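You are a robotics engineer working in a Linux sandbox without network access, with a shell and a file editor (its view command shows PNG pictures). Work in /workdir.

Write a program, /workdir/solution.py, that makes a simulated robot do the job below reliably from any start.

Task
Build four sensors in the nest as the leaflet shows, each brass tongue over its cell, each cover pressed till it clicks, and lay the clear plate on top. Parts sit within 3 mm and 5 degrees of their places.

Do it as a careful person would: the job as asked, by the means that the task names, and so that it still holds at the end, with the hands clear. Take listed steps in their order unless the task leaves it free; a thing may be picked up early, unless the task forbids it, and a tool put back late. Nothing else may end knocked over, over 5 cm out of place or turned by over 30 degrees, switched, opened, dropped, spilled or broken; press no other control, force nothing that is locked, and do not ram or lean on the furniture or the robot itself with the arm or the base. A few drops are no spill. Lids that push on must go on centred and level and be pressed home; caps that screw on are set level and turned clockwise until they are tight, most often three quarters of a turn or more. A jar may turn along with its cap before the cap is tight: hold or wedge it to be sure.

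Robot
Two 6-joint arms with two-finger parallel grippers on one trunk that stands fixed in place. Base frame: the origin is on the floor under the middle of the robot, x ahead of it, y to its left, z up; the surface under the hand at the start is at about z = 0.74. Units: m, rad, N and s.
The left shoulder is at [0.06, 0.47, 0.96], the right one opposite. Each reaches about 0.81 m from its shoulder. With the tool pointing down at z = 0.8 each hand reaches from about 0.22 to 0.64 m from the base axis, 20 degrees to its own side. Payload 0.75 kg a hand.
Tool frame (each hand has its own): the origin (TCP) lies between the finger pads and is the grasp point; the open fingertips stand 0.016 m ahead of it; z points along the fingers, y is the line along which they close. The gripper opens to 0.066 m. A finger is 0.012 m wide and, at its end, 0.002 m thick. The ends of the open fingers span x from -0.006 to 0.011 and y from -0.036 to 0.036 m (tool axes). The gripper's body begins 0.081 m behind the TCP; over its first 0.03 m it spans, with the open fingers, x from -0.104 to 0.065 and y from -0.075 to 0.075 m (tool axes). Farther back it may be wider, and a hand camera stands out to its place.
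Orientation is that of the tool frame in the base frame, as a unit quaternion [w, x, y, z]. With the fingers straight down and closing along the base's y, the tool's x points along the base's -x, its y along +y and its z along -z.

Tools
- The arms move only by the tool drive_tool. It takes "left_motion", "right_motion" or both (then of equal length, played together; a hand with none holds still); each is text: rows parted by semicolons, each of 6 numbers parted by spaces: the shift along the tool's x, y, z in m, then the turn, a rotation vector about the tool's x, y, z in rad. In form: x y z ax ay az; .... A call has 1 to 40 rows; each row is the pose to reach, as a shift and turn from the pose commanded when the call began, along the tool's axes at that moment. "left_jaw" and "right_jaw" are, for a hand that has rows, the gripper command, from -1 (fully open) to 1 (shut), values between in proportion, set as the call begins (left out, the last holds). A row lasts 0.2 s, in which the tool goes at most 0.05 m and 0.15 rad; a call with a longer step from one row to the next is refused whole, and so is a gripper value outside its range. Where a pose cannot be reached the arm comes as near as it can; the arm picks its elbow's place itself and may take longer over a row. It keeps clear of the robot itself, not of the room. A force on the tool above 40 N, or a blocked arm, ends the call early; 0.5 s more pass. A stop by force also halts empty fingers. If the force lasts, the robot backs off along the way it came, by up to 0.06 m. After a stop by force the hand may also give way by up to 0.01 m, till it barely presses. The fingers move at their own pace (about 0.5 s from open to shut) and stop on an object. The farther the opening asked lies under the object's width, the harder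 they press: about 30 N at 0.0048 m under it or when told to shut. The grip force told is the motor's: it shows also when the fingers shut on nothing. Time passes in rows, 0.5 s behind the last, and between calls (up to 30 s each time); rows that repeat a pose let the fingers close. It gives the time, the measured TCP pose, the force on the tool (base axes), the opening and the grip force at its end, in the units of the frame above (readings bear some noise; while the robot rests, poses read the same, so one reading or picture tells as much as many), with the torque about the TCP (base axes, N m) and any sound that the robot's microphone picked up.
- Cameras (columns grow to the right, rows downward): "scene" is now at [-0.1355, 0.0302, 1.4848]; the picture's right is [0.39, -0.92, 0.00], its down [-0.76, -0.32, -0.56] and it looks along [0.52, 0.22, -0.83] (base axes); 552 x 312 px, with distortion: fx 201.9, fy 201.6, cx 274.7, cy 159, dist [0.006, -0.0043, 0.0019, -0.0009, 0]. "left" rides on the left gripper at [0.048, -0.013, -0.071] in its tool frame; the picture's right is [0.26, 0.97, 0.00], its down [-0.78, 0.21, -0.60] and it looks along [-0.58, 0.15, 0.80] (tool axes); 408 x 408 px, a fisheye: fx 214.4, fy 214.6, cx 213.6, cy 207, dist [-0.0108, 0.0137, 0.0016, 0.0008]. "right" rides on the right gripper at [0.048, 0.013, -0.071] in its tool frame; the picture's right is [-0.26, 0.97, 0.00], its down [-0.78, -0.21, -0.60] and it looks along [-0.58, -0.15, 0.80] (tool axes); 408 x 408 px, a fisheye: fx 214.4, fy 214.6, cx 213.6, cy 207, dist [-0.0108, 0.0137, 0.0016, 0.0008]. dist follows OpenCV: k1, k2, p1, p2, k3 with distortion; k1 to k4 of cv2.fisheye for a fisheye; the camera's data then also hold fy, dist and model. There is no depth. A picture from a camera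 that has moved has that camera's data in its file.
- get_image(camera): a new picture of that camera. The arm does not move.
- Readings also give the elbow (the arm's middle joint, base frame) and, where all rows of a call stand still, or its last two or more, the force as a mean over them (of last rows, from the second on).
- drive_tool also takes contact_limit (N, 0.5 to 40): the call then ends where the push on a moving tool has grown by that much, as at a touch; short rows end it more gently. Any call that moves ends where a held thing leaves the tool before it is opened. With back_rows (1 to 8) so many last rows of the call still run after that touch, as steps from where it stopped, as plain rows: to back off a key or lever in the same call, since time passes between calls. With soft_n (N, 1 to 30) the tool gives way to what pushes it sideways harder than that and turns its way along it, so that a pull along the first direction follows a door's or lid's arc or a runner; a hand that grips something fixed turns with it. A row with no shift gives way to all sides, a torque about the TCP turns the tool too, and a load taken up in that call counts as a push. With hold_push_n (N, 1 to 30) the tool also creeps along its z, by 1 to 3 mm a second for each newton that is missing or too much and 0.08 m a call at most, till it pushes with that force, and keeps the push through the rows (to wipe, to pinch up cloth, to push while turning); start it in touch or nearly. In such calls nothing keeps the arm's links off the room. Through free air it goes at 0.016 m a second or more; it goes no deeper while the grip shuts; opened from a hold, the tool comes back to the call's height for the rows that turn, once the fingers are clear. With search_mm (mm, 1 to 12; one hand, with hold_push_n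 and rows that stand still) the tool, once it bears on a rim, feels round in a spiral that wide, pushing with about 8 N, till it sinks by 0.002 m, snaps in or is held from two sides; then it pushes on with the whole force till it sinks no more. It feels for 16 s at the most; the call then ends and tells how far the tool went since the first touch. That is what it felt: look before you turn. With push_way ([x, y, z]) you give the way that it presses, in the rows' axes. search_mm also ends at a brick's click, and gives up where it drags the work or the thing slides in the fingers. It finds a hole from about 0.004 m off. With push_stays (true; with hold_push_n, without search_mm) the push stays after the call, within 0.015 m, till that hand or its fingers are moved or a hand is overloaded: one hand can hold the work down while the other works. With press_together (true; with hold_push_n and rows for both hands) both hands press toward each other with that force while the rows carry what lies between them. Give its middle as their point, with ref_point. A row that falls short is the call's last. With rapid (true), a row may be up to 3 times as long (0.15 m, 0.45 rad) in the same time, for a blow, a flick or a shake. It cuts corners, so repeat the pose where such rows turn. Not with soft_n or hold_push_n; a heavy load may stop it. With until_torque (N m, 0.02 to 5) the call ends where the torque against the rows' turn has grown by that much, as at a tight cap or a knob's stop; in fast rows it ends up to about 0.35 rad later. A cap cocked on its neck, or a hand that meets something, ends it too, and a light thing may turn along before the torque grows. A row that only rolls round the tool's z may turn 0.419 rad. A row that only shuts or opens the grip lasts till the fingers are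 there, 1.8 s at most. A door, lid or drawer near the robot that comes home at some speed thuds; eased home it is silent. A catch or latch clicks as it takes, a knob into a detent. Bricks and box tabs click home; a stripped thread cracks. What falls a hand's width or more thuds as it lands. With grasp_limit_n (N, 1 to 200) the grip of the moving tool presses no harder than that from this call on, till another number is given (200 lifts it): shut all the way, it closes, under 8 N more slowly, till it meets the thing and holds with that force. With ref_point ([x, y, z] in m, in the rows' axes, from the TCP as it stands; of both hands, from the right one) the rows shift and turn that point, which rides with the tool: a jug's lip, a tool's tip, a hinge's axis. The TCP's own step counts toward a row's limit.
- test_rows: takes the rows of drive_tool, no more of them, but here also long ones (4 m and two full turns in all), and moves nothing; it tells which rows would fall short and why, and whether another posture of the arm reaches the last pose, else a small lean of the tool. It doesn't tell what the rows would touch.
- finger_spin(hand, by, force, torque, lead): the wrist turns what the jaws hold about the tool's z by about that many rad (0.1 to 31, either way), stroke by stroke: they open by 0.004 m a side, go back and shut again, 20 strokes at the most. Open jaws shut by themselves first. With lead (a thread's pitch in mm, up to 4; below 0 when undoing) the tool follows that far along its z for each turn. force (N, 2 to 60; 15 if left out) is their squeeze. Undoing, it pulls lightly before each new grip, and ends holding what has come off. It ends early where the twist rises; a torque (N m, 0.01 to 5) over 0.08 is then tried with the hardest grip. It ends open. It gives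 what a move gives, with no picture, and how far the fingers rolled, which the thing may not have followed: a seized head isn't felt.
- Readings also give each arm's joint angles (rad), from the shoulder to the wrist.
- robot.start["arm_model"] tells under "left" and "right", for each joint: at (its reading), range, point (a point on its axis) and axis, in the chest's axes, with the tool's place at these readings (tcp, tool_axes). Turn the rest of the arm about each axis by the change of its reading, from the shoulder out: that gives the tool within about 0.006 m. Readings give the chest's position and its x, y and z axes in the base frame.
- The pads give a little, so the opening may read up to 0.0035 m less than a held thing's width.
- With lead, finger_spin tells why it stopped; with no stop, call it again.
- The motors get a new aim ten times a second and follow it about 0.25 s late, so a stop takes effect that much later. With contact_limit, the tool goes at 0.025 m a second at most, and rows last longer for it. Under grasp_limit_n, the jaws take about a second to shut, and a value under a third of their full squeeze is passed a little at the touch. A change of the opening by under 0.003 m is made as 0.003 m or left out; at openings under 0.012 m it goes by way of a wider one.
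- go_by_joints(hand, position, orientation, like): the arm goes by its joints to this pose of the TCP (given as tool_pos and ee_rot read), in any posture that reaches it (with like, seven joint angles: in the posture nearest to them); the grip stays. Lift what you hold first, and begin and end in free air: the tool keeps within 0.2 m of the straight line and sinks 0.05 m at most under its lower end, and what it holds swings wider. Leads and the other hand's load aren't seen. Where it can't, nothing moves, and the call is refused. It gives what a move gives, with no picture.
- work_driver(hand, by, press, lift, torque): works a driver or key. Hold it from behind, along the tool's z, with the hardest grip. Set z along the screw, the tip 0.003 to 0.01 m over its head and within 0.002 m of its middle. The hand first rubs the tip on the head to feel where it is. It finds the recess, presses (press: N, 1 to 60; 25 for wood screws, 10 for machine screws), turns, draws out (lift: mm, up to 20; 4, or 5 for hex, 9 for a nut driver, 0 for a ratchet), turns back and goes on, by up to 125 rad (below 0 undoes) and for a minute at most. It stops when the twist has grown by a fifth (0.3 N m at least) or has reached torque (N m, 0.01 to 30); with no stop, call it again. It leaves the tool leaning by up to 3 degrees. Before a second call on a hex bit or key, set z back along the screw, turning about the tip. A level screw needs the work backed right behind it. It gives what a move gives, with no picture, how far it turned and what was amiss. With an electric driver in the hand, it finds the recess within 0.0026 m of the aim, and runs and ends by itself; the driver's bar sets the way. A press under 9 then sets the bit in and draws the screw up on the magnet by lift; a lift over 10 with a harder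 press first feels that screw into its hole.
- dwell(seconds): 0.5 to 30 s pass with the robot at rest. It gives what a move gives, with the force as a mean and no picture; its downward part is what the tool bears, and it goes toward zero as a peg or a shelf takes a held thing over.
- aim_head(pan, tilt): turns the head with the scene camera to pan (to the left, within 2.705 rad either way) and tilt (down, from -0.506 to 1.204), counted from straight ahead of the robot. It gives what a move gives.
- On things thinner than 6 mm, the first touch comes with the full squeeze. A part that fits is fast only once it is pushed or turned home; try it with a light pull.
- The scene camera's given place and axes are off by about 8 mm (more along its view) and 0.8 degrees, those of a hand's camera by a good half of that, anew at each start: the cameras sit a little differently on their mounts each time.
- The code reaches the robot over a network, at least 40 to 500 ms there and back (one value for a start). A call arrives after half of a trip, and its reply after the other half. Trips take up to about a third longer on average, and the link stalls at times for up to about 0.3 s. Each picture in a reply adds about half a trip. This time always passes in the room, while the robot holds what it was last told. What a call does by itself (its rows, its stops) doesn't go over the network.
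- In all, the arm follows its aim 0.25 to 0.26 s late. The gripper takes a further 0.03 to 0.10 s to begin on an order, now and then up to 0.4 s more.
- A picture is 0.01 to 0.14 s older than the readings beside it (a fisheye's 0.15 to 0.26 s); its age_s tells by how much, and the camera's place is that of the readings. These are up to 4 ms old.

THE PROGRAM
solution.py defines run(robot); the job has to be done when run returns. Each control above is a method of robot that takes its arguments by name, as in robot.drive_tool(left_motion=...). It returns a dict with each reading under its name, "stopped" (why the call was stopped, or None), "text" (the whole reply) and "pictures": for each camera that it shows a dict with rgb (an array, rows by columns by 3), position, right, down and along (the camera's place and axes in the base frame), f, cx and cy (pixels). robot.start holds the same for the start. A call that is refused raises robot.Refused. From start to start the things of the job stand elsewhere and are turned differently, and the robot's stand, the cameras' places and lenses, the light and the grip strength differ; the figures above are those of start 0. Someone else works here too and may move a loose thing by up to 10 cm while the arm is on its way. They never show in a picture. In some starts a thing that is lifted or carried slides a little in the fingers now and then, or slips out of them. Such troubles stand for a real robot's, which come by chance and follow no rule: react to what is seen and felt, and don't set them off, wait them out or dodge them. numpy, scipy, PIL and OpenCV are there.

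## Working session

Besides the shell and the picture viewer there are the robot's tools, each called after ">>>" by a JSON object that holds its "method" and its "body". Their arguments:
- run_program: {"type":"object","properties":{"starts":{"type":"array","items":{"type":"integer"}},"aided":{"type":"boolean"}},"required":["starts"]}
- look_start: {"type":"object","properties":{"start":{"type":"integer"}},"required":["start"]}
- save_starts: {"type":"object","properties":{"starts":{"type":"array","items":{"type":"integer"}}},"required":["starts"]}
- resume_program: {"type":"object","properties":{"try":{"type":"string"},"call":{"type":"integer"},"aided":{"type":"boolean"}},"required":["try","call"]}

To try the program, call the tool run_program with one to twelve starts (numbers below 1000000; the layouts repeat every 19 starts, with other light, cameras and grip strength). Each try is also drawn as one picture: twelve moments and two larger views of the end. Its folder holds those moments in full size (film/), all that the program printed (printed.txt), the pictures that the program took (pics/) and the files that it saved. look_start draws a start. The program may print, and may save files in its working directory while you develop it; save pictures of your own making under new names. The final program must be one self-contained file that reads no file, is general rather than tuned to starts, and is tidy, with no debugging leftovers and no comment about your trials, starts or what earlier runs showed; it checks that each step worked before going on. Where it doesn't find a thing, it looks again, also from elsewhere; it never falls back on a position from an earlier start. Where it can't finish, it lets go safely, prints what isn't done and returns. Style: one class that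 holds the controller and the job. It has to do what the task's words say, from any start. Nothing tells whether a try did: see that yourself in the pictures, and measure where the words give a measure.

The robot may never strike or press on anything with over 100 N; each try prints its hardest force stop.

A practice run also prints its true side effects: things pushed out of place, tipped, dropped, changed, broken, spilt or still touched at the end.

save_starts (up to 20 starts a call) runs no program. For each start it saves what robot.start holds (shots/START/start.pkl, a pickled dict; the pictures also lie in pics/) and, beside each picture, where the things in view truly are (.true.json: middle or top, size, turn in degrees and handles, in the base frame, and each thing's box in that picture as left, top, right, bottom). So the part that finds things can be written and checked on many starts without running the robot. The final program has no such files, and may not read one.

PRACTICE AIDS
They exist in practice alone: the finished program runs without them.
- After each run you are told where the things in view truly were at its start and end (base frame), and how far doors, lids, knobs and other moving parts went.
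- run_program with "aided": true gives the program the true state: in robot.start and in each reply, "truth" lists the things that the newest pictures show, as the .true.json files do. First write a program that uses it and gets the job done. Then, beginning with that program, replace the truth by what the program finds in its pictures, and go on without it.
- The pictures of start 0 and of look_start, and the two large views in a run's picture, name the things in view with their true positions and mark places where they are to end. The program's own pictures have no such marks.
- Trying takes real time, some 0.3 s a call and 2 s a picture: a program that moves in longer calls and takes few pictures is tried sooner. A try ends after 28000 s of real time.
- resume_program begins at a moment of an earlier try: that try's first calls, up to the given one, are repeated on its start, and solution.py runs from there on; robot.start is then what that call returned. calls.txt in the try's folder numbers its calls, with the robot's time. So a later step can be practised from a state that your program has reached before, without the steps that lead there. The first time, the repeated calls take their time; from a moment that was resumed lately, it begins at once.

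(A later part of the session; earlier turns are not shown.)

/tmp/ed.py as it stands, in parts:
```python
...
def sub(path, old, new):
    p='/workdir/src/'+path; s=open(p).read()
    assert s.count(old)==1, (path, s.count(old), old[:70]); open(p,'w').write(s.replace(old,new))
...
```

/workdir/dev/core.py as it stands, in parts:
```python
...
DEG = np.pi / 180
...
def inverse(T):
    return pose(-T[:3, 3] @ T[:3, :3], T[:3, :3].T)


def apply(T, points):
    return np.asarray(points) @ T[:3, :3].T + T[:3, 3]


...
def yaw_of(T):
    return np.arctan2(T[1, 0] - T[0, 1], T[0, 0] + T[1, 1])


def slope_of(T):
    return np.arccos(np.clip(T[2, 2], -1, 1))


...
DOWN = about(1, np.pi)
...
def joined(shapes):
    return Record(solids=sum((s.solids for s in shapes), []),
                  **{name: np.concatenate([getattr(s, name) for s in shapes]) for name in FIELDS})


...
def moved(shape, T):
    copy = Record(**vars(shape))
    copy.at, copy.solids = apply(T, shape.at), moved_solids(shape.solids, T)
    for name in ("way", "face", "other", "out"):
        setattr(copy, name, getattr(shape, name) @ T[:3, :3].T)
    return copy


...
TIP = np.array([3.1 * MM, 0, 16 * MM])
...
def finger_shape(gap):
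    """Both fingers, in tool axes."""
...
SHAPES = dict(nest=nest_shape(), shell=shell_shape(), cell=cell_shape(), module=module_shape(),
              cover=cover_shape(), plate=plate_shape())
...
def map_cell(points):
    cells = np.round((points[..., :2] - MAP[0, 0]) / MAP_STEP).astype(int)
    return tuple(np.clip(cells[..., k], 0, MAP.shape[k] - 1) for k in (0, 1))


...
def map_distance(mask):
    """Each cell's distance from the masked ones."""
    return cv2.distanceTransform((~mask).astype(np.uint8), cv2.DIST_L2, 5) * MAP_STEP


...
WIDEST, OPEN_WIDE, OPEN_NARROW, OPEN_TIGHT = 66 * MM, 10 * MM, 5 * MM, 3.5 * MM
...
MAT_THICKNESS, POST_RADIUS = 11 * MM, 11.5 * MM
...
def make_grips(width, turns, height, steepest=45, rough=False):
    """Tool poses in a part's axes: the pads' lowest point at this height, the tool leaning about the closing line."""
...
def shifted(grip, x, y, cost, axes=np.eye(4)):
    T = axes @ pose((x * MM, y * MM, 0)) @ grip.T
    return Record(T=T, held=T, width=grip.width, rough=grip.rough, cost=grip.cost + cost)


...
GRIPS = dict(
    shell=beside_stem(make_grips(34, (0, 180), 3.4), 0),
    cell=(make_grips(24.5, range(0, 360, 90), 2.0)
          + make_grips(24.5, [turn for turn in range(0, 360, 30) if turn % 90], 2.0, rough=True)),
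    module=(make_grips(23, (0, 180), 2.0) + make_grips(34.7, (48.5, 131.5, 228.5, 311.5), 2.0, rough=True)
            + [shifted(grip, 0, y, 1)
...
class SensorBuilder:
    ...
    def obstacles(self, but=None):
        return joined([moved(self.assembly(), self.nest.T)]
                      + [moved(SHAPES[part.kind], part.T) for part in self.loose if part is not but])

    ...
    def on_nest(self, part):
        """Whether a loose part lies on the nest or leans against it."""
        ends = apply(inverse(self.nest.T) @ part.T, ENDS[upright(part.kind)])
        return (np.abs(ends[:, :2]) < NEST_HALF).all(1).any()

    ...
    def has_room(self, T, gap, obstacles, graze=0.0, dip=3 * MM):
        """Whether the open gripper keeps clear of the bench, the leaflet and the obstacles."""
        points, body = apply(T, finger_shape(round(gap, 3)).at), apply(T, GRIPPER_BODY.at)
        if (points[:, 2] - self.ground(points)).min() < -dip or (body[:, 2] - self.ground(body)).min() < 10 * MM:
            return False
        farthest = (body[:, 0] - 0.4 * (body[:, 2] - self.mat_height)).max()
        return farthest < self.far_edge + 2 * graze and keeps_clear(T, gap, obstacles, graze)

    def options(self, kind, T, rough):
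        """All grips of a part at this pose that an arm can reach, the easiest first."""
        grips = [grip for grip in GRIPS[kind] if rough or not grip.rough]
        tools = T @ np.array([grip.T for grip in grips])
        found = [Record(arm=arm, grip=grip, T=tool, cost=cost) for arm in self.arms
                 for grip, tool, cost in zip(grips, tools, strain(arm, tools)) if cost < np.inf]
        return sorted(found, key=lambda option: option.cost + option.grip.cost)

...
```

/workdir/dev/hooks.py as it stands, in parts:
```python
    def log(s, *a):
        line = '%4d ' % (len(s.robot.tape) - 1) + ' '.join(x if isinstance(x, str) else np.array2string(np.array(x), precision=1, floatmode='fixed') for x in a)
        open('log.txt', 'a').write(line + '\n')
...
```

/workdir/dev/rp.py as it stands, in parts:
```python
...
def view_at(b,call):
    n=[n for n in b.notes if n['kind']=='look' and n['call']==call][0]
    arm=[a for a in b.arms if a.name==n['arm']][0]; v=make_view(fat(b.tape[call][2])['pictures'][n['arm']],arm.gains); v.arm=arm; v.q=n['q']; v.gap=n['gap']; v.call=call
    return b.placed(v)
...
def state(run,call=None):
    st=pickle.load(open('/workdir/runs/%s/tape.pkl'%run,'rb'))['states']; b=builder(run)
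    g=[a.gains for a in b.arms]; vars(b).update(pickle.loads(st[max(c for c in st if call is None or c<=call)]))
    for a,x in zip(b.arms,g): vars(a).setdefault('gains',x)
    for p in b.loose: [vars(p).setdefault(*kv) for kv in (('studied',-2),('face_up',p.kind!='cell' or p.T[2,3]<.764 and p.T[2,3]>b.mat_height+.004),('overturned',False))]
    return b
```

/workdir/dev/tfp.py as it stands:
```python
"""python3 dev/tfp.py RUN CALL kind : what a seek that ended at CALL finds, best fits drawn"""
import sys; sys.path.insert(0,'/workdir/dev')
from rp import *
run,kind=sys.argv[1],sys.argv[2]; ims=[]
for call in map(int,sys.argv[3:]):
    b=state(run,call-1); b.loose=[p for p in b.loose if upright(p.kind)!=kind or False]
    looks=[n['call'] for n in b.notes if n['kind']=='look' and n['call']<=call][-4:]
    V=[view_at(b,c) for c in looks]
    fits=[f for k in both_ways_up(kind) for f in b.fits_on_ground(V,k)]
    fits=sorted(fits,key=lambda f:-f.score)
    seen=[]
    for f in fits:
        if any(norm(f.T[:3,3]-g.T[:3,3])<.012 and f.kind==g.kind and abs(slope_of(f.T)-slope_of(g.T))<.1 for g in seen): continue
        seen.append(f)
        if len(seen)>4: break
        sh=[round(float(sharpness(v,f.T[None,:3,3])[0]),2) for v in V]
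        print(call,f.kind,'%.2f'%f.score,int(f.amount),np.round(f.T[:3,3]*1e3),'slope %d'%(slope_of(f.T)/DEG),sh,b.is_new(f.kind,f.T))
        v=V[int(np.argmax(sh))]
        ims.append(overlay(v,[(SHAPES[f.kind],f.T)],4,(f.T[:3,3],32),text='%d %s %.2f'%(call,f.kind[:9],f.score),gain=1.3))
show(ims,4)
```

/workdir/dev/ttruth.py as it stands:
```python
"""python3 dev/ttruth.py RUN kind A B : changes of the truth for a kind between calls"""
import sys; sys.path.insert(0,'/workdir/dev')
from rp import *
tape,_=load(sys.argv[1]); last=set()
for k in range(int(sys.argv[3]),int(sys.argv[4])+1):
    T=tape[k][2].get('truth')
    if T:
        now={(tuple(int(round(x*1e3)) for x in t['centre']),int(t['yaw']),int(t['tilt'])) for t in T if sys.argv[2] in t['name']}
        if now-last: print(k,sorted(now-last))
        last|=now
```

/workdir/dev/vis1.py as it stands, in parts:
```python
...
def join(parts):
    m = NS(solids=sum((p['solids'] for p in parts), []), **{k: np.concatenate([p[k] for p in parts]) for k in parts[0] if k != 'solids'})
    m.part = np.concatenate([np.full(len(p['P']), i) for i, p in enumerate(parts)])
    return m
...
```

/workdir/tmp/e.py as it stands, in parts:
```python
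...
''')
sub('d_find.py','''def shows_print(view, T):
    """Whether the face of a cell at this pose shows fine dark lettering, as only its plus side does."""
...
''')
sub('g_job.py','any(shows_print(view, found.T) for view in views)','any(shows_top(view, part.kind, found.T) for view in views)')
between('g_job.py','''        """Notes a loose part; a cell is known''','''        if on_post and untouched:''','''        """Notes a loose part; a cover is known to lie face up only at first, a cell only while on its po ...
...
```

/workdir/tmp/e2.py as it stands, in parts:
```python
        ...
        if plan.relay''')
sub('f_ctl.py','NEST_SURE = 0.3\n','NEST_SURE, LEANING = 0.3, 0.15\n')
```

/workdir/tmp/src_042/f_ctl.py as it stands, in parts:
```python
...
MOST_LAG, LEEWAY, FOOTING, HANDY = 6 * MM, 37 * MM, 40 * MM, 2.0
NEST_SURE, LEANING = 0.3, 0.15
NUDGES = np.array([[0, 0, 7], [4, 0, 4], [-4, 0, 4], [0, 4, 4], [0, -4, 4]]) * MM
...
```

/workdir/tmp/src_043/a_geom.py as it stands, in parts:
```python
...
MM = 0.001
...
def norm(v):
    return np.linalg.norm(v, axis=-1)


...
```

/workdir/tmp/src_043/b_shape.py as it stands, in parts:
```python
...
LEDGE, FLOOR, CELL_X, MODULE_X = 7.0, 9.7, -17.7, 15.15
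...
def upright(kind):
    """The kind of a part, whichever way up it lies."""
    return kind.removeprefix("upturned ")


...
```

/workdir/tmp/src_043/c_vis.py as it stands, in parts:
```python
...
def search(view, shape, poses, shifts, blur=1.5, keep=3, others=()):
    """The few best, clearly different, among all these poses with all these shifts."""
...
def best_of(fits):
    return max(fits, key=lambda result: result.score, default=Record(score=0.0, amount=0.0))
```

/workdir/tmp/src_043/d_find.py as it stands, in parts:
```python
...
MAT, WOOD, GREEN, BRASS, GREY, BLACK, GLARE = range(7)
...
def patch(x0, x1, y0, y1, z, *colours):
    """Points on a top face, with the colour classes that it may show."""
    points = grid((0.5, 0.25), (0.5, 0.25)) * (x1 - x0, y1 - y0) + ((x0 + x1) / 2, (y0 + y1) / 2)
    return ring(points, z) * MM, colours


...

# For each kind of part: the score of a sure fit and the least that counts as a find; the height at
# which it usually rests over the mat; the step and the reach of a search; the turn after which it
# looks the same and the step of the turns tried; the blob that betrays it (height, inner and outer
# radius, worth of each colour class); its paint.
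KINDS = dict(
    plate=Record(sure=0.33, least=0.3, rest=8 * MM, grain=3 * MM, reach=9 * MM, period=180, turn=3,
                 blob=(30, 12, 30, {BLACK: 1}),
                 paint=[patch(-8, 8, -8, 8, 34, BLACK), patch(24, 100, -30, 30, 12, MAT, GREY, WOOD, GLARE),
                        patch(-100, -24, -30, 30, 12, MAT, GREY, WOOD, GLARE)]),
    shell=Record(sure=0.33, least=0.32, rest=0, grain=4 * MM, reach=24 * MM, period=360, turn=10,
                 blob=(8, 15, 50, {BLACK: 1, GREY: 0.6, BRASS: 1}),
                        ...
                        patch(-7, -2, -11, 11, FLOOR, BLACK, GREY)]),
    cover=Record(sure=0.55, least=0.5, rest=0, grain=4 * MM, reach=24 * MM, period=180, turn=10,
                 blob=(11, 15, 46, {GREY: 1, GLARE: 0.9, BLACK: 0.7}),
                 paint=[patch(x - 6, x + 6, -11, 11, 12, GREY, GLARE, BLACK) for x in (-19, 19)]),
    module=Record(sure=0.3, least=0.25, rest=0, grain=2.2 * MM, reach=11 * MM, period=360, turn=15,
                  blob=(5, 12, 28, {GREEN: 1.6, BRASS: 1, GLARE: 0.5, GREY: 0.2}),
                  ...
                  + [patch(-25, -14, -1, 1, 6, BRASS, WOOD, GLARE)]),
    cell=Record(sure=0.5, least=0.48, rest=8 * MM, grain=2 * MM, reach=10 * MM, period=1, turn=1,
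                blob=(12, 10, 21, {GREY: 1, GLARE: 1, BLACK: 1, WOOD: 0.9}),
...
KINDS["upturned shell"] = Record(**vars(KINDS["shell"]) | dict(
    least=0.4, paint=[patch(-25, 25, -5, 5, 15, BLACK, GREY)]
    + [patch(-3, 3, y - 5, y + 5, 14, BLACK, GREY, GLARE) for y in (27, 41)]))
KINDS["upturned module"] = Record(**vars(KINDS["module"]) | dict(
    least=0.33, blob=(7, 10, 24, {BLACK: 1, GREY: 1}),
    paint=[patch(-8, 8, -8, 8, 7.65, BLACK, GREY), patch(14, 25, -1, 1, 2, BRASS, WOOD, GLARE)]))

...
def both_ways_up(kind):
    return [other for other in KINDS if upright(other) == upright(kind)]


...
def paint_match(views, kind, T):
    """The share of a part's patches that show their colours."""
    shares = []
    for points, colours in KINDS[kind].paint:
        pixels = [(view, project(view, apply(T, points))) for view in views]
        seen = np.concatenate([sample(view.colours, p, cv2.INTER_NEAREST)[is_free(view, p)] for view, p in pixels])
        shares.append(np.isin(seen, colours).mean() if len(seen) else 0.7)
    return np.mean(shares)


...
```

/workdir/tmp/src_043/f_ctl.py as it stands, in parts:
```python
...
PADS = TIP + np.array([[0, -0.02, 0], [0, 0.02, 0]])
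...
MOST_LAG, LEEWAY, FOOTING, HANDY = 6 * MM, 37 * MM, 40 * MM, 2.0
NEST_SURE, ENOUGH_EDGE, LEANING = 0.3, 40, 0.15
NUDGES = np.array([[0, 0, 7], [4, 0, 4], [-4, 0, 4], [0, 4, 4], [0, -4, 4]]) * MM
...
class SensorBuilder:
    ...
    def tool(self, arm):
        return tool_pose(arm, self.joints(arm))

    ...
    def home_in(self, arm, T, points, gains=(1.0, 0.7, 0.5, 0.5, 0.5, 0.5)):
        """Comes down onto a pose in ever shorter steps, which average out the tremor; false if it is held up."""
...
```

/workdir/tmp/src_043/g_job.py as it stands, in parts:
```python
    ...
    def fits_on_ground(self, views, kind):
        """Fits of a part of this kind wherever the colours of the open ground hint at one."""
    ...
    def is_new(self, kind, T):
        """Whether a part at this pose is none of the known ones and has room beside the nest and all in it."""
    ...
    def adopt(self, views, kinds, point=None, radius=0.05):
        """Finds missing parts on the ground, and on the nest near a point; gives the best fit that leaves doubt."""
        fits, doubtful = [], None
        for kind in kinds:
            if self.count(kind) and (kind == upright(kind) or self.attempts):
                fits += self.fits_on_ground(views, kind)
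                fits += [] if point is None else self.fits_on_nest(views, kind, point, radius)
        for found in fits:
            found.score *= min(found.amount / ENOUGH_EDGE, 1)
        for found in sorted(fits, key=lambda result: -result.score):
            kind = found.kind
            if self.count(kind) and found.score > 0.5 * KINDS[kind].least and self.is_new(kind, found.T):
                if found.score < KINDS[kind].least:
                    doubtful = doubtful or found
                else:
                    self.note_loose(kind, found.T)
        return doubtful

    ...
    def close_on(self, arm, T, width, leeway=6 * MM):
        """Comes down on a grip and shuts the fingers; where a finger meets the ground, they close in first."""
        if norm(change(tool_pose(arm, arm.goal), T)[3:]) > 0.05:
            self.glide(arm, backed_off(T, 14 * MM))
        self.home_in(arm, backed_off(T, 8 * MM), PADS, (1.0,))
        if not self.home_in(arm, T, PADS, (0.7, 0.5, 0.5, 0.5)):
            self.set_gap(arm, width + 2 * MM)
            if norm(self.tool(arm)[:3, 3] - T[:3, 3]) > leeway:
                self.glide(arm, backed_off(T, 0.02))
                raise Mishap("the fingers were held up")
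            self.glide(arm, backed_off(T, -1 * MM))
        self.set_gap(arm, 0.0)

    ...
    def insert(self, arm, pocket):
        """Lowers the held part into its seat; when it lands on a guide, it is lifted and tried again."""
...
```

```bash
cd /workdir && cat > dev/thome.py <<'EOF'
import sys,glob,re,numpy as np
R=[]
for f in sorted(sum((glob.glob('/workdir/runs/%s*/log.txt'%p) for p in sys.argv[1:]),[])):
    L=open(f).read().splitlines()
    for i,l in enumerate(L[2:-1],2):
        if ' home n=' in l and ' home n=1' in L[i-1] and 'relocate' in L[i-2]:
            v=np.array(l[l.index('[')+1:l.index(']')].split(),float); R.append((v[2]/2+v[5]/2,abs(v[0]+v[3])/2,abs(v[1]+v[4])/2,int(re.search(r'n=(\d)',l)[1]),f.split('/')[3],l.split()[0],L[i-2].split()[2]))
z=np.array([r[0] for r in R]); print(len(z),np.percentile(z,[0,1,5,50,95,99,100]).round(1))
print('xy',np.percentile([max(r[1],r[2]) for r in R],[50,95,99,100]).round(1),'n',np.bincount([r[3] for r in R]))
for r in R:
    if abs(r[0])>2.3: print(r)
EOF
python3 dev/thome.py 034 035 043
```

```text
567 [-2.  -1.5 -1.2  0.2  1.4  2.2  6.3]
xy [0.6 1.6 2.2 2.7] n [  0   0 239 117 211]
(np.float64(3.3499999999999996), np.float64(1.85), np.float64(0.2), 4, '035_start96', '528', 'module')
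(np.float64(2.4), np.float64(1.65), np.float64(1.2), 4, '035_start96', '678', 'cover')
(np.float64(6.3), np.float64(1.6), np.float64(1.85), 4, '043_start113', '224', 'shell')
(np.float64(3.75), np.float64(2.3), np.float64(1.25), 4, '043_start116', '554', 'cover')
```

```bash
cd /workdir && python3 - <<'EOF'
import sys; sys.path.insert(0,'dev')
from ed import *
sub('g_job.py','''        if not self.home_in(arm, T, PADS, (0.7, 0.5, 0.5, 0.5)):
''','''        down = self.home_in(arm, T, PADS, (0.7, 0.5, 0.5, 0.5))
        if down and self.tool(arm)[2, 3] > T[2, 3] + 2.2 * MM:
            down = self.home_in(arm, T, PADS, (0.5, 0.5))
        if not down:
''')
EOF
python3 dev/ttruth.py 043_start115 module 465 610; python3 dev/tfp.py 043_start115 module 499 553 580
```

```text
465 [((303, -207, 757), 180, 53), ((413, -26, 779), 175, 0), ((435, 38, 779), -5, 0), ((507, -35, 779), 175, 0)]
488 [((304, -207, 757), 180, 53)]
489 [((263, -194, 744), -11, 180)]
509 [((263, -194, 763), -11, 180)]
510 [((264, -193, 829), -11, 179)]
511 [((370, -253, 828), 99, 179)]
512 [((369, -253, 775), 100, 180)]
514 [((369, -253, 754), 100, 179), ((414, -26, 778), 175, 0), ((435, 38, 778), -5, 0), ((507, -35, 778), 175, 0)]
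515 [((369, -253, 754), 100, 180)]
516 [((369, -253, 755), 100, 180), ((414, -26, 779), 175, 0)]
537 [((370, -253, 758), 99, 161)]
538 [((369, -254, 774), 99, 161)]
539 [((369, -254, 832), 99, 161)]
540 [((366, -161, 849), 141, 71)]
541 [((365, -160, 790), 141, 71)]
542 [((356, -144, 755), 128, 0)]
564 [((357, -143, 755), 128, 0)]
565 [((356, -144, 774), 128, 0)]
566 [((356, -146, 829), 128, 0)]
567 [((367, -232, 849), 101, 109)]
568 [((368, -234, 790), 101, 110)]
569 [((365, -218, 755), 100, 180)]
591 [((366, -218, 773), 100, 180)]
592 [((366, -218, 826), 100, 180)]
593 [((378, -286, 855), -60, 70)]
594 [((378, -285, 787), -61, 70)]
595 [((387, -301, 755), -61, 0)]
499 upturned module 0.53 144 [ 282. -192.  735.] slope 0 [0.97, 0.96, 0.91, 0.86] True
499 upturned module 0.51 144 [ 281. -192.  734.] slope 10 [0.96, 0.95, 0.9, 0.86] True
499 upturned module 0.28 16 [ 461. -234.  745.] slope 37 [0.0, 0.0, 0.64, 0.0] True
499 upturned module 0.26 43 [ 483. -349.  740.] slope 39 [0.31, 0.34, 0.0, 0.29] True
553 upturned module 0.43 156 [ 362. -133.  750.] slope 0 [1.14, 1.09, 1.07, 0.83] True
553 module 0.35 221 [ 362. -133.  750.] slope 0 [1.13, 1.09, 1.06, 0.83] True
553 upturned module 0.29 65 [332.  16. 746.] slope 54 [0.0, 0.43, 0.42, 0.28] True
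553 upturned module 0.26 22 [327.  60. 741.] slope 22 [0.0, 0.0, 0.0, 0.2] True
580 upturned module 0.53 156 [ 376. -206.  749.] slope 0 [1.14, 1.1, 1.08, 0.82] True
580 upturned module 0.33 38 [327.  19. 742.] slope 0 [0.0, 0.0, 0.25, 0.18] True
580 upturned module 0.30 38 [327.  11. 746.] slope 7 [0.0, 0.0, 0.26, 0.19] True
580 upturned module 0.27 25 [ 628. -242.  762.] slope 13 [0.0, 0.27, 0.0, 0.15] True
```

View /workdir/tmp/m.png

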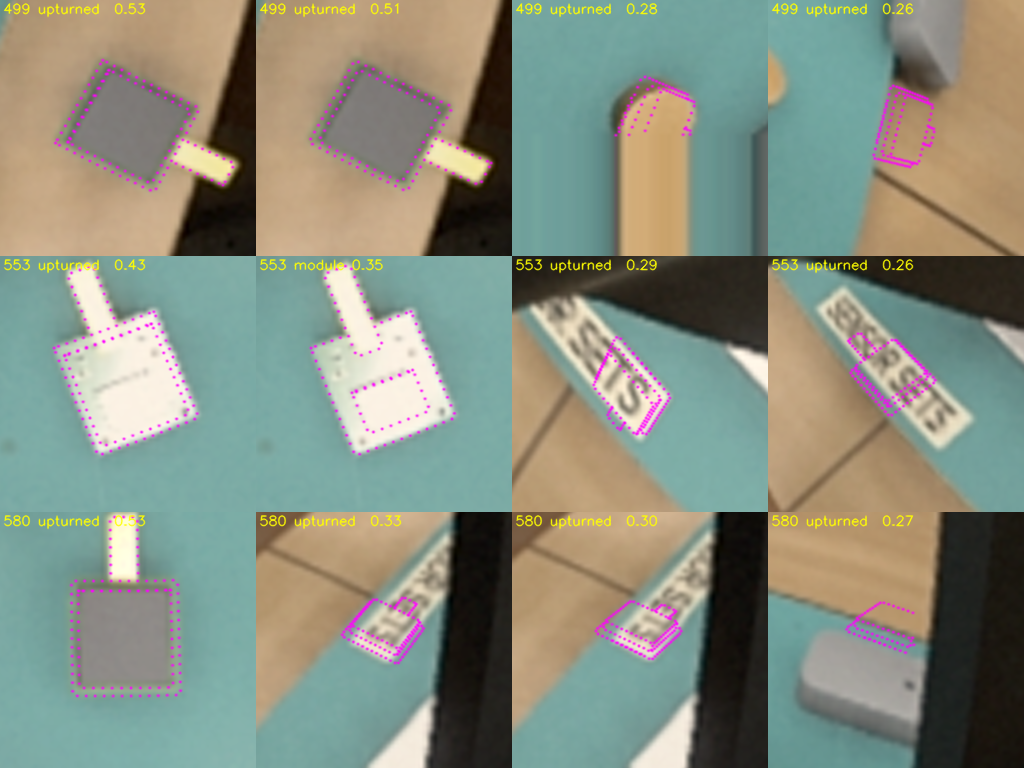

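```bash
cd /workdir && python3 - <<'EOF'
import sys; sys.path.insert(0,'dev')
from ed import *
sub('d_find.py','''    least=0.4, paint=[patch(-25, 25, -5, 5, 15, BLACK, GREY)]
''','''    least=0.4, paint=[patch(x - 4, x + 4, -4, 4, 15, BLACK, GREY) for x in (CELL_X, -CELL_X)]
''')
sub('d_find.py','''    paint=[patch(-8, 8, -8, 8, 7.65, BLACK, GREY), patch(14, 25, -1, 1, 2, BRASS, WOOD, GLARE)]))''',
'''    paint=[patch(-8, 8, y - 0.5, y + 0.5, 7.65, BLACK, GREY) for y in (-8, 8)]
    + [patch(17, 24, -0.5, 0.5, 2, BRASS, WOOD, GLARE)]))''')
sub('d_find.py','''    """The share of a part's patches that show their colours."""''','''    """The share of a part's patches that show their colours; for an upturned part the poorest patch counts."""''')
sub('d_find.py','''    return np.mean(shares)
''','''    return np.mean(shares) if kind == upright(kind) else min(shares)
''')
EOF
python3 dev/build.py dev/hooks.py
cat > dev/tup.py <<'EOF'
"""best upright and upturned scores near the true part for recorded seeks: RUN:CALL:kind:x:y"""
import sys; sys.path.insert(0,'/workdir/dev')
from rp import *
cv2.setNumThreads(1)
for a in sys.argv[1:]:
    run,call,kind,x,y,lab=a.split(':'); call=int(call); p=np.array([float(x),float(y)])/1e3
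    b=state(run,call-1); b.loose=[q for q in b.loose if upright(q.kind)!=kind or norm(q.T[:2,3]-p)>.04]; b.attempts=b.attempts or [1]
    looks=[n['call'] for n in b.notes if n['kind']=='look' and n['call']<=call][-4:]
    V=[view_at(b,c) for c in looks]; out=[]
    for k in both_ways_up(kind):
        F=b.fits_on_ground(V,k)
        for f in F: f.score*=min(f.amount/40,1)
        near=best_of(f for f in F if norm(f.T[:2,3]-p)<.03); far=best_of(f for f in F if norm(f.T[:2,3]-p)>=.03 and b.is_new(k,f.T))
        out.append('%s near %.2f far %.2f'%(k[:4],near.score,far.score))
    print(run,call,kind,lab,out,flush=True)
EOF
(python3 dev/tup.py 043_start113:174:shell:380:342:UP 043_start113:239:shell:348:113:UP 043_start113:296:shell:388:-378:DOWN 043_start113:322:shell:348:-231:UP 040_start102:8:shell:403:158:DOWN 040_start102:109:shell:403:158:DOWN 040_start102:138:shell:421:331:DOWN 043_start115:499:module:282:-192:DOWN 043_start115:526:module:381:-241:DOWN > tmp/a0.txt 2>&1 &); python3 dev/tup.py 043_start115:553:module:362:-133:UP 043_start115:580:module:376:-206:DOWN 043_start115:607:module:404:-304:UP 043_start115:479:module:314:-203:UP  041_start60:8:module:474:-380:DOWN 041_start60:35:module:360:-279:DOWN 041_start60:64:module:522:-169:DOWN 041_start60:149:module:360:-158:DOWN 041_start60:268:module:360:-158:DOWN 041_start60:323:module:352:-129:UP; sleep 20; cat tmp/a0.txt
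```

```text
2192 lines
043_start115 553 module UP ['modu near 0.35 far 0.10', 'uptu near 0.28 far 0.28']
043_start115 580 module DOWN ['modu near 0.00 far 0.10', 'uptu near 0.54 far 0.15']
043_start115 607 module UP ['modu near 0.53 far 0.00', 'uptu near 0.27 far 0.14']
043_start115 479 module UP ['modu near 0.42 far 0.00', 'uptu near 0.00 far 0.13']
043_start113 174 shell UP ['shel near 0.42 far 0.15', 'uptu near 0.29 far 0.22']
043_start113 239 shell UP ['shel near 0.45 far 0.21', 'uptu near 0.25 far 0.26']
043_start113 296 shell DOWN ['shel near 0.20 far 0.17', 'uptu near 0.57 far 0.14']Traceback (most recent call last):
  File "/workdir/dev/tup.py", line 7, in <module>
    b=state(run,call-1); b.loose=[q for q in b.loose if upright(q.kind)!=kind or norm(q.T[:2,3]-p)>.04]; b.attempts=b.attempts or [1]
  File "/workdir/dev/rp.py", line 57, in state
    g=[a.gains for a in b.arms]; vars(b).update(pickle.loads(st[max(c for c in st if call is None or c<=call)]))
                                                                ~~~^^^^^^^^^^^^^^^^^^^^^^^^^^^^^^^^^^^^^^^^^^
ValueError: max() iterable argument is empty
```

```bash
cd /workdir && sed -i 's/b=state(run,call-1);/b=state(run,max(call-1,9));/' dev/tup.py && (python3 dev/tup.py 040_start102:8:shell:403:158:DOWN 040_start102:109:shell:403:158:DOWN 040_start102:138:shell:421:331:DOWN  > tmp/a1.txt 2>&1 &); python3 dev/tup.py  041_start60:8:module:474:-380:DOWN 041_start60:35:module:360:-279:DOWN 041_start60:64:module:522:-169:DOWN 041_start60:149:module:360:-158:DOWN 041_start60:268:module:360:-158:DOWN 041_start60:323:module:352:-129:UP; sleep 10; cat tmp/a0.txt tmp/a1.txt
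```

```text
041_start60 8 module DOWN ['modu near 0.00 far 0.00', 'uptu near 0.47 far 0.13']
041_start60 35 module DOWN ['modu near 0.00 far 0.08', 'uptu near 0.47 far 0.15']
041_start60 64 module DOWN ['modu near 0.00 far 0.09', 'uptu near 0.45 far 0.09']
041_start60 149 module DOWN ['modu near 0.00 far 0.09', 'uptu near 0.35 far 0.14']
041_start60 268 module DOWN ['modu near 0.00 far 0.08', 'uptu near 0.48 far 0.28']
041_start60 323 module UP ['modu near 0.33 far 0.10', 'uptu near 0.28 far 0.14']
043_start113 174 shell UP ['shel near 0.42 far 0.15', 'uptu near 0.29 far 0.22']
043_start113 239 shell UP ['shel near 0.45 far 0.21', 'uptu near 0.25 far 0.26']
043_start113 296 shell DOWN ['shel near 0.20 far 0.17', 'uptu near 0.57 far 0.14']
043_start113 322 shell UP ['shel near 0.56 far 0.21', 'uptu near 0.14 far 0.11']
Traceback (most recent call last):
  File "/workdir/dev/tup.py", line 7, in <module>
    b=state(run,max(call-1,9)); b.loose=[q for q in b.loose if upright(q.kind)!=kind or norm(q.T[:2,3]-p)>.04]; b.attempts=b.attempts or [1]
      ^^^^^^^^^^^^^^^^^
  File "/workdir/dev/rp.py", line 57, in state
    g=[a.gains for a in b.arms]; vars(b).update(pickle.loads(st[max(c for c in st if call is None or c<=call)]))
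                                                                ~~~^^^^^^^^^^^^^^^^^^^^^^^^^^^^^^^^^^^^^^^^^^
ValueError: max() iterable argument is empty
040_start102 8 shell DOWN ['shel near 0.17 far 0.24', 'uptu near 0.52 far 0.47']
040_start102 109 shell DOWN ['shel near 0.19 far 0.18', 'uptu near 0.52 far 0.39']
```

```bash
cd /workdir && sed -i 's/b=state(run,call-1); b.loose=\[p for p in b.loose if upright(p.kind)!=kind or False\]/b=state(run,max(call-1,9)); b.loose=[p for p in b.loose if p.kind==upright(p.kind)]/' dev/tfp.py && python3 dev/tfp.py 040_start102 shell 8 109
```

```text
8 upturned shell 0.52 410 [403. 158. 748.] slope 0 [0.97, 1.09, 0.96, 1.58] True
8 upturned shell 0.47 80 [677. 236. 741.] slope 0 [0.0, 0.24, 0.0, 0.18] True
8 upturned shell 0.46 153 [641.  86. 752.] slope 0 [0.45, 0.36, 0.4, 0.22] True
8 upturned shell 0.43 85 [682. 240. 740.] slope 15 [0.0, 0.23, 0.0, 0.17] True
109 upturned shell 0.52 386 [403. 158. 748.] slope 1 [1.16, 1.15, 1.16, 1.11] True
109 upturned shell 0.39 68 [654.  59. 738.] slope 0 [0.26, 0.22, 0.0, 0.0] True
109 upturned shell 0.33 73 [643. 113. 748.] slope 0 [0.0, 0.27, 0.28, 0.15] True
109 upturned shell 0.23 293 [326.  29. 751.] slope 1 [0.54, 0.58, 0.0, 0.47] False
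```

View /workdir/tmp/m.png

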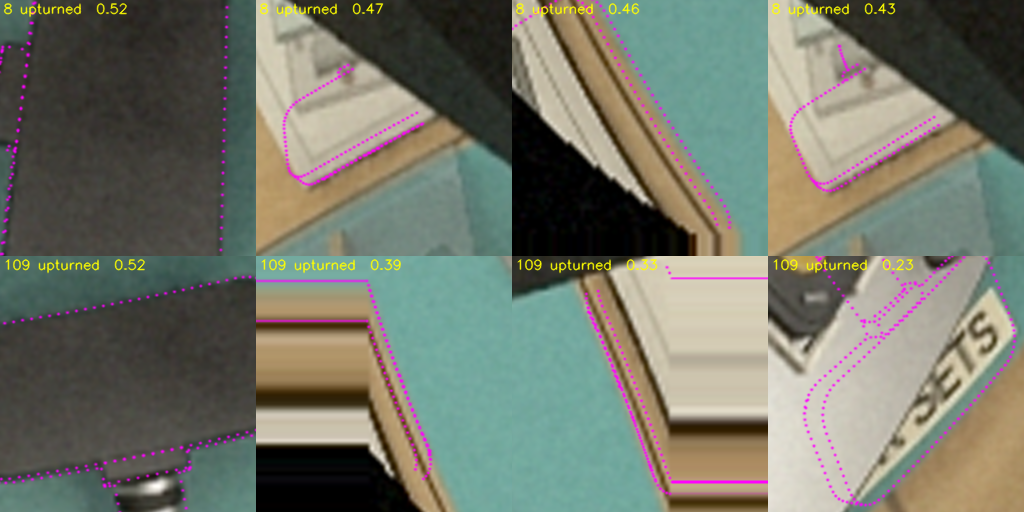

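```bash
cd /workdir && python3 - <<'EOF'
import sys; sys.path.insert(0,'dev')
from ed import *
sub('g_job.py','found.amount / ENOUGH_EDGE','found.amount / KINDS[found.kind].edge')
sub('f_ctl.py','NEST_SURE, ENOUGH_EDGE, LEANING = 0.3, 40, 0.15','NEST_SURE, LEANING = 0.3, 0.15')
sub('d_find.py','''# For each kind of part: the score of a sure fit and the least that counts as a find; the height at
# which it usually rests over the mat; the step and the reach of a search; the turn after which it
# looks the same and the step of the turns tried; the blob that betrays it (height, inner and outer
# radius, worth of each colour class); its paint.''','''# For each kind of part: the score of a sure fit and the least that counts as a find; how much of its
# outline a find should rest on; the height at which it usually rests over the mat; the step and the
# reach of a search; the turn after which it looks the same and the step of the turns tried; the blob
# that betrays it (height, inner and outer radius, worth of each colour class); its paint.''')
sub('d_find.py','least=0.3, rest=8','least=0.3, edge=300, rest=8')
sub('d_find.py','least=0.32, rest=0','least=0.32, edge=250, rest=0')
sub('d_find.py','least=0.5, rest=0','least=0.5, edge=130, rest=0')
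sub('d_find.py','least=0.25, rest=0','least=0.25, edge=70, rest=0')
sub('d_find.py','least=0.48, rest=8','least=0.48, edge=40, rest=8')
sub('d_find.py','least=0.33, blob=(7','least=0.31, blob=(7')
EOF
python3 dev/build.py dev/hooks.py; python3 dev/lint.py; python3 dev/mv.py 043_start115 480 490 | cut -c1-200; awk '$1>=479 && $1<=490' runs/043_start115/log.txt | cut -c1-190; python3 dev/see.py 043_start115 482 484
```

```text
2192 lines
unused globals ['run']
unknown self. set() unused methods set() unused attrs set()
long lines []
480 right rows 19 tip [ 296.4 -203.0  826.1] miss [ 0.5 -0.4  0.1] F [-2.2 -5.8  1.1] gap 32.8 q [ 1.05  0.16  2.24 -0.61  0.63  1.53] str 0.317 
481 right rows 3 tip [ 295.6 -202.8  797.2] miss [-0.2 -0.2  0.3] F [ 0.9 -0.1  3.3] gap 32.8 q [ 1.05  0.24  2.25 -0.70  0.56  1.63] str 0.313 
482 get_image
483 right rows 7 tip [ 312.4 -204.5  760.2] miss [ 0.1 -0.4  0.4] F [-2.9 -3.7  3.8] gap 32.8 q [ 1.00  0.37  2.23 -0.83  0.47  1.75] str 0.319 
484 get_image
485 right rows 4 tip [ 312.6 -204.8  754.8] miss [ 0.7 -1.3 -0.6] F [-3.5 -3.9  3.3] gap 32.8 q [ 1.00  0.39  2.23 -0.85  0.46  1.78] str 0.319 
486 right rows 5 tip [ 313.4 -201.9  750.8] miss [1.9 1.2 1.1] F [-1.9 -1.9  3.0] gap 32.8 q [ 1.00  0.41  2.22 -0.87  0.44  1.81] str 0.320 
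487 right rows 4 tip [ 313.4 -201.7  750.4] miss [2.7 2.5 4.4] F [-5.3 -7.2 12.3] gap 32.3 q [ 1.00  0.41  2.22 -0.88  0.44  1.82] str 0.320 
488 right rows 4 tip [ 313.7 -201.4  750.3] miss [3.6 4.1 7.7] F [-7.6 -4.8 20.7] gap 31.8 q [ 1.00  0.41  2.22 -0.90  0.44  1.84] str 0.320 
489 right rows 4 tip [ 313.9 -198.4  750.2] miss  F [-4.6 -5.3 14.9] gap 24.6 q [ 1.01  0.41  2.22 -0.88  0.44  1.82] str 0.322 
490 right rows 4 tip [ 312.8 -202.5  766.6] miss [0.8 1.3 0.5] F [ 0.8 -0.1 -5.8] gap 24.8 q [ 1.01  0.36  2.22 -0.79  0.50  1.72] str 0.322 
 479 FOUND module [ 314.4 -203.3  746.1] yaw 179 slope 52
 479 PLAN module 1 right relay   lean -29 cost 7.5 [ 314.4 -203.3  746.1] slope 52
 482 relocate module 0.64 [-2.6  0.9 -1.6  5.7  0.1 -3.4]
 484 relocate module 0.59 [-0.1  0.0  0.5 11.2  0.3  0.8]
 485 home n=1 [ 0.5 -0.8  0.5  0.6 -0.8  0.9]
 488 HELDUP n=3 [1.6 2.8 3.8 1.8 2.8 4.7]
 490 MISHAP the fingers were held up gaps [65.8 24.8]
 490 PLAN module 1 right relay   lean -29 cost 8.5 [ 317.0 -204.2  747.5] slope 52
 490 SEEK module [ 317.0 -204.2  747.5]
```

View /workdir/tmp/m.png

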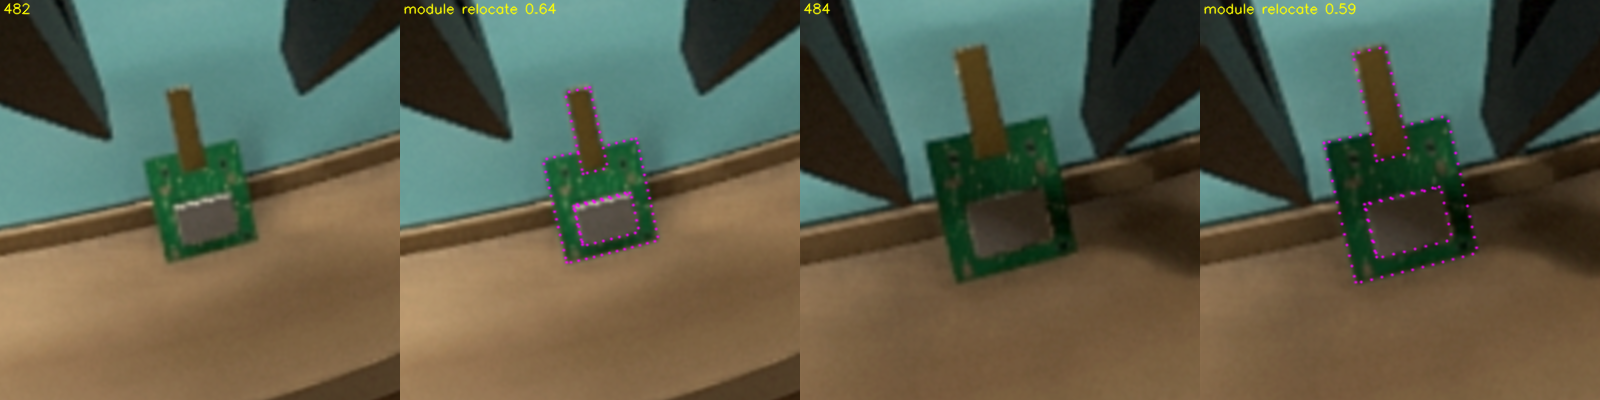

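```bash
cd /workdir && cat > dev/tlean.py <<'EOF'
"""picks of leaning parts and how they went"""
import sys,glob,re
for f in sorted(sum((glob.glob('/workdir/runs/%s*/log.txt'%p) for p in sys.argv[2:]),[])):
    L=open(f).read().splitlines()
    for i,l in enumerate(L[:-2]):
        m=re.search(r'PLAN (%s) .*slope (\d+)'%sys.argv[1],l)
        if m and int(m[2])>9 and 'relocate' in L[i+1]+L[i+2] and 'SEEK' not in L[i+1]:
            ev=[]
            for x in L[i+1:]:
                if ' PLAN ' in x: break
                if 'HELDUP' in x or 'MISHAP' in x: ev.append(' '.join(x.split()[1:7]))
            print(f.split('/')[3],'L%d'%(int(f.split('/')[3].split('start')[1])%19),' '.join(l.split()),ev)
EOF
python3 dev/tlean.py module 023 026 034 035 042 043 | cut -c1-230; cat dev/tplan.py
```

```text
023_start22 L3 435 PLAN module 3 left lean -29 cost 1.6 [287.2 99.9 744.9] slope 34 []
023_start22 L3 471 PLAN module 1 right relay lean -9 cost 7.3 [ 468.3 -365.4 744.8] slope 34 ['MISHAP the module needs another grip']
023_start22 L3 475 PLAN module 1 right relay lean -9 cost 7.9 [ 471.9 -367.7 743.7] slope 32 ['HELDUP n=2 [ 1.0 -3.9 4.8', 'MISHAP the grip on a module']
023_start35 L16 491 PLAN module 2 right relay rough lean 0 cost 8.8 [ 458.5 -457.8 745.2] slope 42 []
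026_start58 L1 627 PLAN module 1 right relay lean -44 cost 8.4 [ 311.9 -205.7 745.9] slope 56 []
026_start60 L3 255 PLAN module 0 left lean -29 cost 1.7 [288.2 98.9 744.6] slope 35 ['HELDUP n=4 [ 2.3 -1.6 2.2', 'HELDUP n=4 [ 1.2 -0.6 1.9', 'MISHAP the module does not go']
026_start60 L3 302 PLAN module 0 left lean -29 cost 1.6 [290.8 100.0 743.5] slope 37 ['MISHAP the module does not sit']
026_start60 L3 650 PLAN module 2 right relay rough lean -14 cost 8.4 [ 467.2 -366.2 741.3] slope 41 ['MISHAP the module needs another grip']
026_start60 L3 653 PLAN module 2 right lean -34 cost 4.5 [ 467.9 -370.8 744.1] slope 41 ['MISHAP the module needs another grip']
026_start60 L3 658 PLAN module 2 right relay lean -9 cost 6.9 [ 469.6 -372.3 745.4] slope 23 ['HELDUP n=3 [-0.8 -6.7 9.0 -1.2', 'MISHAP the grip on a module']
026_start65 L8 487 PLAN module 1 right lean -14 cost 2.4 [ 398.9 -414.6 746.6] slope 41 ['MISHAP the module needs another grip']
026_start65 L8 490 PLAN module 1 right lean -14 cost 2.3 [ 401.7 -414.1 745.3] slope 31 []
026_start73 L16 550 PLAN module 2 right relay rough lean 0 cost 8.8 [ 458.6 -458.6 745.7] slope 42 ['MISHAP the module needs another grip']
026_start73 L16 554 PLAN module 2 right relay rough lean -4 cost 9.1 [ 459.8 -459.7 746.4] slope 39 []
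034_start78 L2 440 PLAN module 2 right relay lean -29 cost 7.4 [ 372.1 -422.2 743.2] slope 38 []
034_start79 L3 478 PLAN module 1 left relay rough lean -29 cost 8.3 [288.0 100.4 740.6] slope 29 []
034_start79 L3 536 PLAN module 3 right relay lean -9 cost 7.2 [ 471.0 -371.2 742.6] slope 27 ['HELDUP n=2 [ 0.4 -4.0 5.5', 'MISHAP the grip on a module']
034_start84 L8 606 PLAN module 2 right relay rough lean -4 cost 9.5 [ 403.7 -420.9 741.3] slope 31 []
035_start111 L16 548 PLAN module 2 right relay rough lean -4 cost 8.8 [ 459.5 -461.5 745.4] slope 41 []
035_start96 L1 518 PLAN module 1 right relay lean -44 cost 7.9 [ 314.9 -203.1 745.6] slope 53 []
035_start98 L3 473 PLAN module 2 right relay rough lean -4 cost 9.2 [ 471.8 -370.0 742.0] slope 35 ['HELDUP n=3 [-0.4 0.1 4.6 -0.4', 'MISHAP the grip on a module']
035_start98 L3 542 PLAN module 2 left relay lean -34 cost 5.1 [285.3 106.2 739.5] slope 42 ['HELDUP n=3 [ 1.3 -1.4 4.6']
042_start98 L3 9 PLAN module 2 right relay rough lean -9 cost 9.3 [ 472.1 -370.5 741.5] slope 41 []
043_start102 L7 502 PLAN module 2 right relay rough narrow-tight lean -9 cost 15.8 [ 292.5 -169.4 741.3] slope 34 []
043_start115 L1 479 PLAN module 1 right relay lean -29 cost 7.5 [ 314.4 -203.3 746.1] slope 52 ['HELDUP n=3 [1.6 2.8 3.8 1.8', 'MISHAP the fingers were held up']
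043_start116 L2 495 PLAN module 3 right relay rough lean -4 cost 8.2 [ 371.1 -422.2 742.7] slope 38 []
043_start122 L8 566 PLAN module 2 right relay rough lean -4 cost 9.4 [ 402.2 -419.8 743.5] slope 33 []
043_start98 L3 506 PLAN module 1 right relay rough lean -4 cost 9.5 [ 472.1 -371.3 740.7] slope 37 []
043_start98 L3 568 PLAN module 3 left narrow-tight lean -19 cost 0.4 [287.3 102.4 737.8] slope 28 []
"""python3 dev/tplan.py RUN:CALL ... : replan from a saved state"""
import sys; sys.path.insert(0,'/workdir/dev')
from rp import *
def desc(b,p):
    if not p: return 'NONE'
    s='%s p%s %s %s%s%s turn %d lean %d cost %.1f at %s'%(p.part.kind,p.pocket,p.arm.name,'relay ' if p.relay is not None else '','rough '*p.grip.rough,'narrow '*(p.opening<.007)+'tight '*(p.opening<.004),yaw_of(p.grip.T@inverse(DOWN))/DEG,np.arcsin(p.grip.T[2,0])/DEG,p.cost,np.round(p.part.T[:3,3]*1e3))
    return s+(' -> %s %d'%(np.round(p.relay[:2,3]*1e3),yaw_of(p.relay)/DEG) if p.relay is not None else '')+' minx %.3f'%apply(p.T,GRIPPER_BODY.at)[:,0].min()
if __name__=='__main__':
  for a in sys.argv[1:]:
    run,c=a.split(':'); b=state(run,int(c)); t0=time.time(); p=b.plan(*b.steps_left()[0]); print(a,desc(b,p),'%.1fs'%(time.time()-t0),'hard %.1f'%hardship(b.arms,[b.nest.T],.002)[0])
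```

```bash
cd /workdir && cat > dev/tlean2.py <<'EOF'
import sys; sys.path.insert(0,'/workdir/dev')
from rp import *
import core
G=GRIPS['module']
extra=[shifted(g,x,0,0) for g in make_grips(23,(0,180),2.0,rough=True) for x in (-7,7)]
extra+=[shifted(g,0,y,1) for g in make_grips(26.5,(90,270),2.0,35,rough=True) for y in (-10.5,10.5) if abs(np.arcsin(g.T[2,0]))>.2]
for g in extra: g.new=True
G+=extra
for a in sys.argv[1:]:
    run,c=a.split(':'); b=state(run,int(c)); d=map_distance(b.mat)
    for part in b.loose:
        if part.kind!='module' or slope_of(part.T)<.2 or b.on_nest(part): continue
        n=part.T[:3,2]; up=-(part.T[:3,:3].T@np.r_[n[:2],0]); print(a,np.round(part.T[:3,3]*1e3),'slope %d'%(slope_of(part.T)/DEG),'uphill dir %d'%(np.arctan2(up[1],up[0])/DEG))
        obst=joined([b.obstacles(part),moved(SHAPES['module'],part.T)])
        for opening in (OPEN_WIDE,OPEN_NARROW):
            R=[]
            for o in b.options('module',part.T,True)[:150]:
                P=apply(o.T,finger_shape(round(o.grip.width+opening,3)).at)
                cl=[(P[:,2]-b.mat_height+MAT_THICKNESS*(d[map_cell(P)]>m)).min()*1e3 for m in (0,.0045)]
                if cl[0]>-3 and b.has_room(o.T,o.grip.width+opening,obst): R.append((o,cl))
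            def s(o,cl): return '%s%s w%.0f turn %d lean %d at %s cost %.1f roll %d cl %.1f/%.1f'%(o.arm.name[0],'*'*hasattr(o.grip,'new'),o.grip.width*1e3,yaw_of(o.grip.T@inverse(DOWN))/DEG,np.arcsin(o.grip.T[2,0])/DEG,np.round(apply(o.grip.T,TIP)[:2]*1e3),o.cost+o.grip.cost,np.arcsin(o.T[2,1])/DEG,*cl)
            now=next(((o,cl) for o,cl in R if cl[0]>.3 and not hasattr(o.grip,'new')),None); new=next(((o,cl) for o,cl in R if cl[1]>1.5),None)
            print('   %.0f now:'%(opening*1e3),now and s(*now),'| new:',new and s(*new))
EOF
python3 dev/tlean2.py 043_start115:479 035_start96:518 043_start116:495 043_start122:566 043_start98:506 043_start98:568 043_start102:502 035_start111:548 034_start78:440 034_start79:478 035_start98:473
```

```text
043_start115:479 [ 314. -203.  746.] slope 52 uphill dir 179
   10 now: r w23 turn 180 lean 44 at [ 3. -0.] cost 1.8 roll 0 cl 6.2/-3.6 | new: r* w23 turn 180 lean 44 at [-4. -0.] cost 4.7 roll 0 cl 2.0/1.5
   5 now: r w23 turn 180 lean 44 at [ 3. -0.] cost 1.8 roll 0 cl 6.2/-3.6 | new: r* w23 turn 180 lean 44 at [-4. -0.] cost 4.7 roll 0 cl 2.0/1.5
035_start96:518 [ 315. -203.  746.] slope 53 uphill dir 179
   10 now: r w23 turn 180 lean 44 at [ 3. -0.] cost 2.0 roll 0 cl 6.8/-2.8 | new: r* w23 turn 180 lean 44 at [-4. -0.] cost 4.9 roll 0 cl 2.8/2.3
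   5 now: r w23 turn 180 lean 44 at [ 3. -0.] cost 2.0 roll 0 cl 6.8/-2.8 | new: r* w23 turn 180 lean 44 at [-4. -0.] cost 4.9 roll 0 cl 2.8/2.3
043_start116:495 [ 371. -422.  743.] slope 38 uphill dir 47
   10 now: r w35 turn -131 lean 4 at [1. 1.] cost 3.2 roll 0 cl 2.6/-3.5 | new: r w35 turn 48 lean 14 at [-2. -2.] cost 3.3 roll 0 cl 1.8/1.8
   5 now: r w35 turn -131 lean 4 at [1. 1.] cost 3.2 roll 0 cl 2.6/-3.4 | new: r w35 turn 48 lean 14 at [-2. -2.] cost 3.3 roll 0 cl 1.8/1.8
043_start122:566 [ 402. -420.  743.] slope 33 uphill dir 74
   10 now: r w26 turn -90 lean 4 at [ 0. 12.] cost 4.3 roll 8 cl 1.5/-2.3 | new: None
   5 now: r w26 turn -90 lean 4 at [ 0. 12.] cost 4.3 roll 8 cl 1.2/-2.0 | new: None
043_start98:506 [ 472. -371.  741.] slope 37 uphill dir 86
   10 now: r w26 turn 90 lean 9 at [-0.  8.] cost 4.2 roll -2 cl 7.4/-0.3 | new: None
   5 now: r w26 turn 90 lean 9 at [-0.  8.] cost 4.2 roll -2 cl 7.5/-0.3 | new: None
043_start98:506 [287. 102. 738.] slope 28 uphill dir -157
   10 now: None | new: None
   5 now: None | new: None
043_start98:568 [287. 102. 738.] slope 28 uphill dir -161
   10 now: None | new: None
   5 now: None | new: None
043_start102:502 [ 292. -169.  741.] slope 34 uphill dir 87
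   10 now: None | new: None
   5 now: None | new: None
035_start111:548 [ 459. -462.  745.] slope 41 uphill dir 88
   10 now: r w26 turn -90 lean 4 at [ 0. 12.] cost 4.1 roll 0 cl 1.9/-1.0 | new: None
   5 now: r w26 turn -90 lean 4 at [ 0. 12.] cost 4.1 roll 0 cl 1.9/-1.0 | new: None
034_start78:440 [ 372. -422.  743.] slope 38 uphill dir 47
   10 now: r w35 turn -131 lean 4 at [1. 1.] cost 3.2 roll 0 cl 3.8/-2.3 | new: r w35 turn 48 lean 14 at [-2. -2.] cost 3.3 roll 0 cl 3.0/3.0
   5 now: r w35 turn -131 lean 4 at [1. 1.] cost 3.2 roll 0 cl 3.8/-2.3 | new: r w35 turn 48 lean 14 at [-2. -2.] cost 3.3 roll 0 cl 3.0/3.0
034_start79:478 [288. 100. 741.] slope 29 uphill dir -154
   10 now: None | new: None
   5 now: None | new: None
034_start79:478 [ 471. -371.  742.] slope 41 uphill dir 87
   10 now: r w26 turn -90 lean 4 at [ 0. 12.] cost 4.2 roll 1 cl 2.9/-1.1 | new: None
   5 now: r w26 turn -90 lean 4 at [ 0. 12.] cost 4.2 roll 1 cl 2.8/-1.2 | new: None
035_start98:473 [289. 100. 737.] slope 29 uphill dir -147
   10 now: None | new: None
   5 now: None | new: None
035_start98:473 [ 472. -370.  742.] slope 35 uphill dir 90
   10 now: r w26 turn -90 lean 4 at [ 0. 12.] cost 4.1 roll 0 cl 2.4/-1.2 | new: None
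   5 now: r w26 turn -90 lean 4 at [ 0. 12.] cost 4.1 roll 0 cl 2.4/-1.2 | new: None
```

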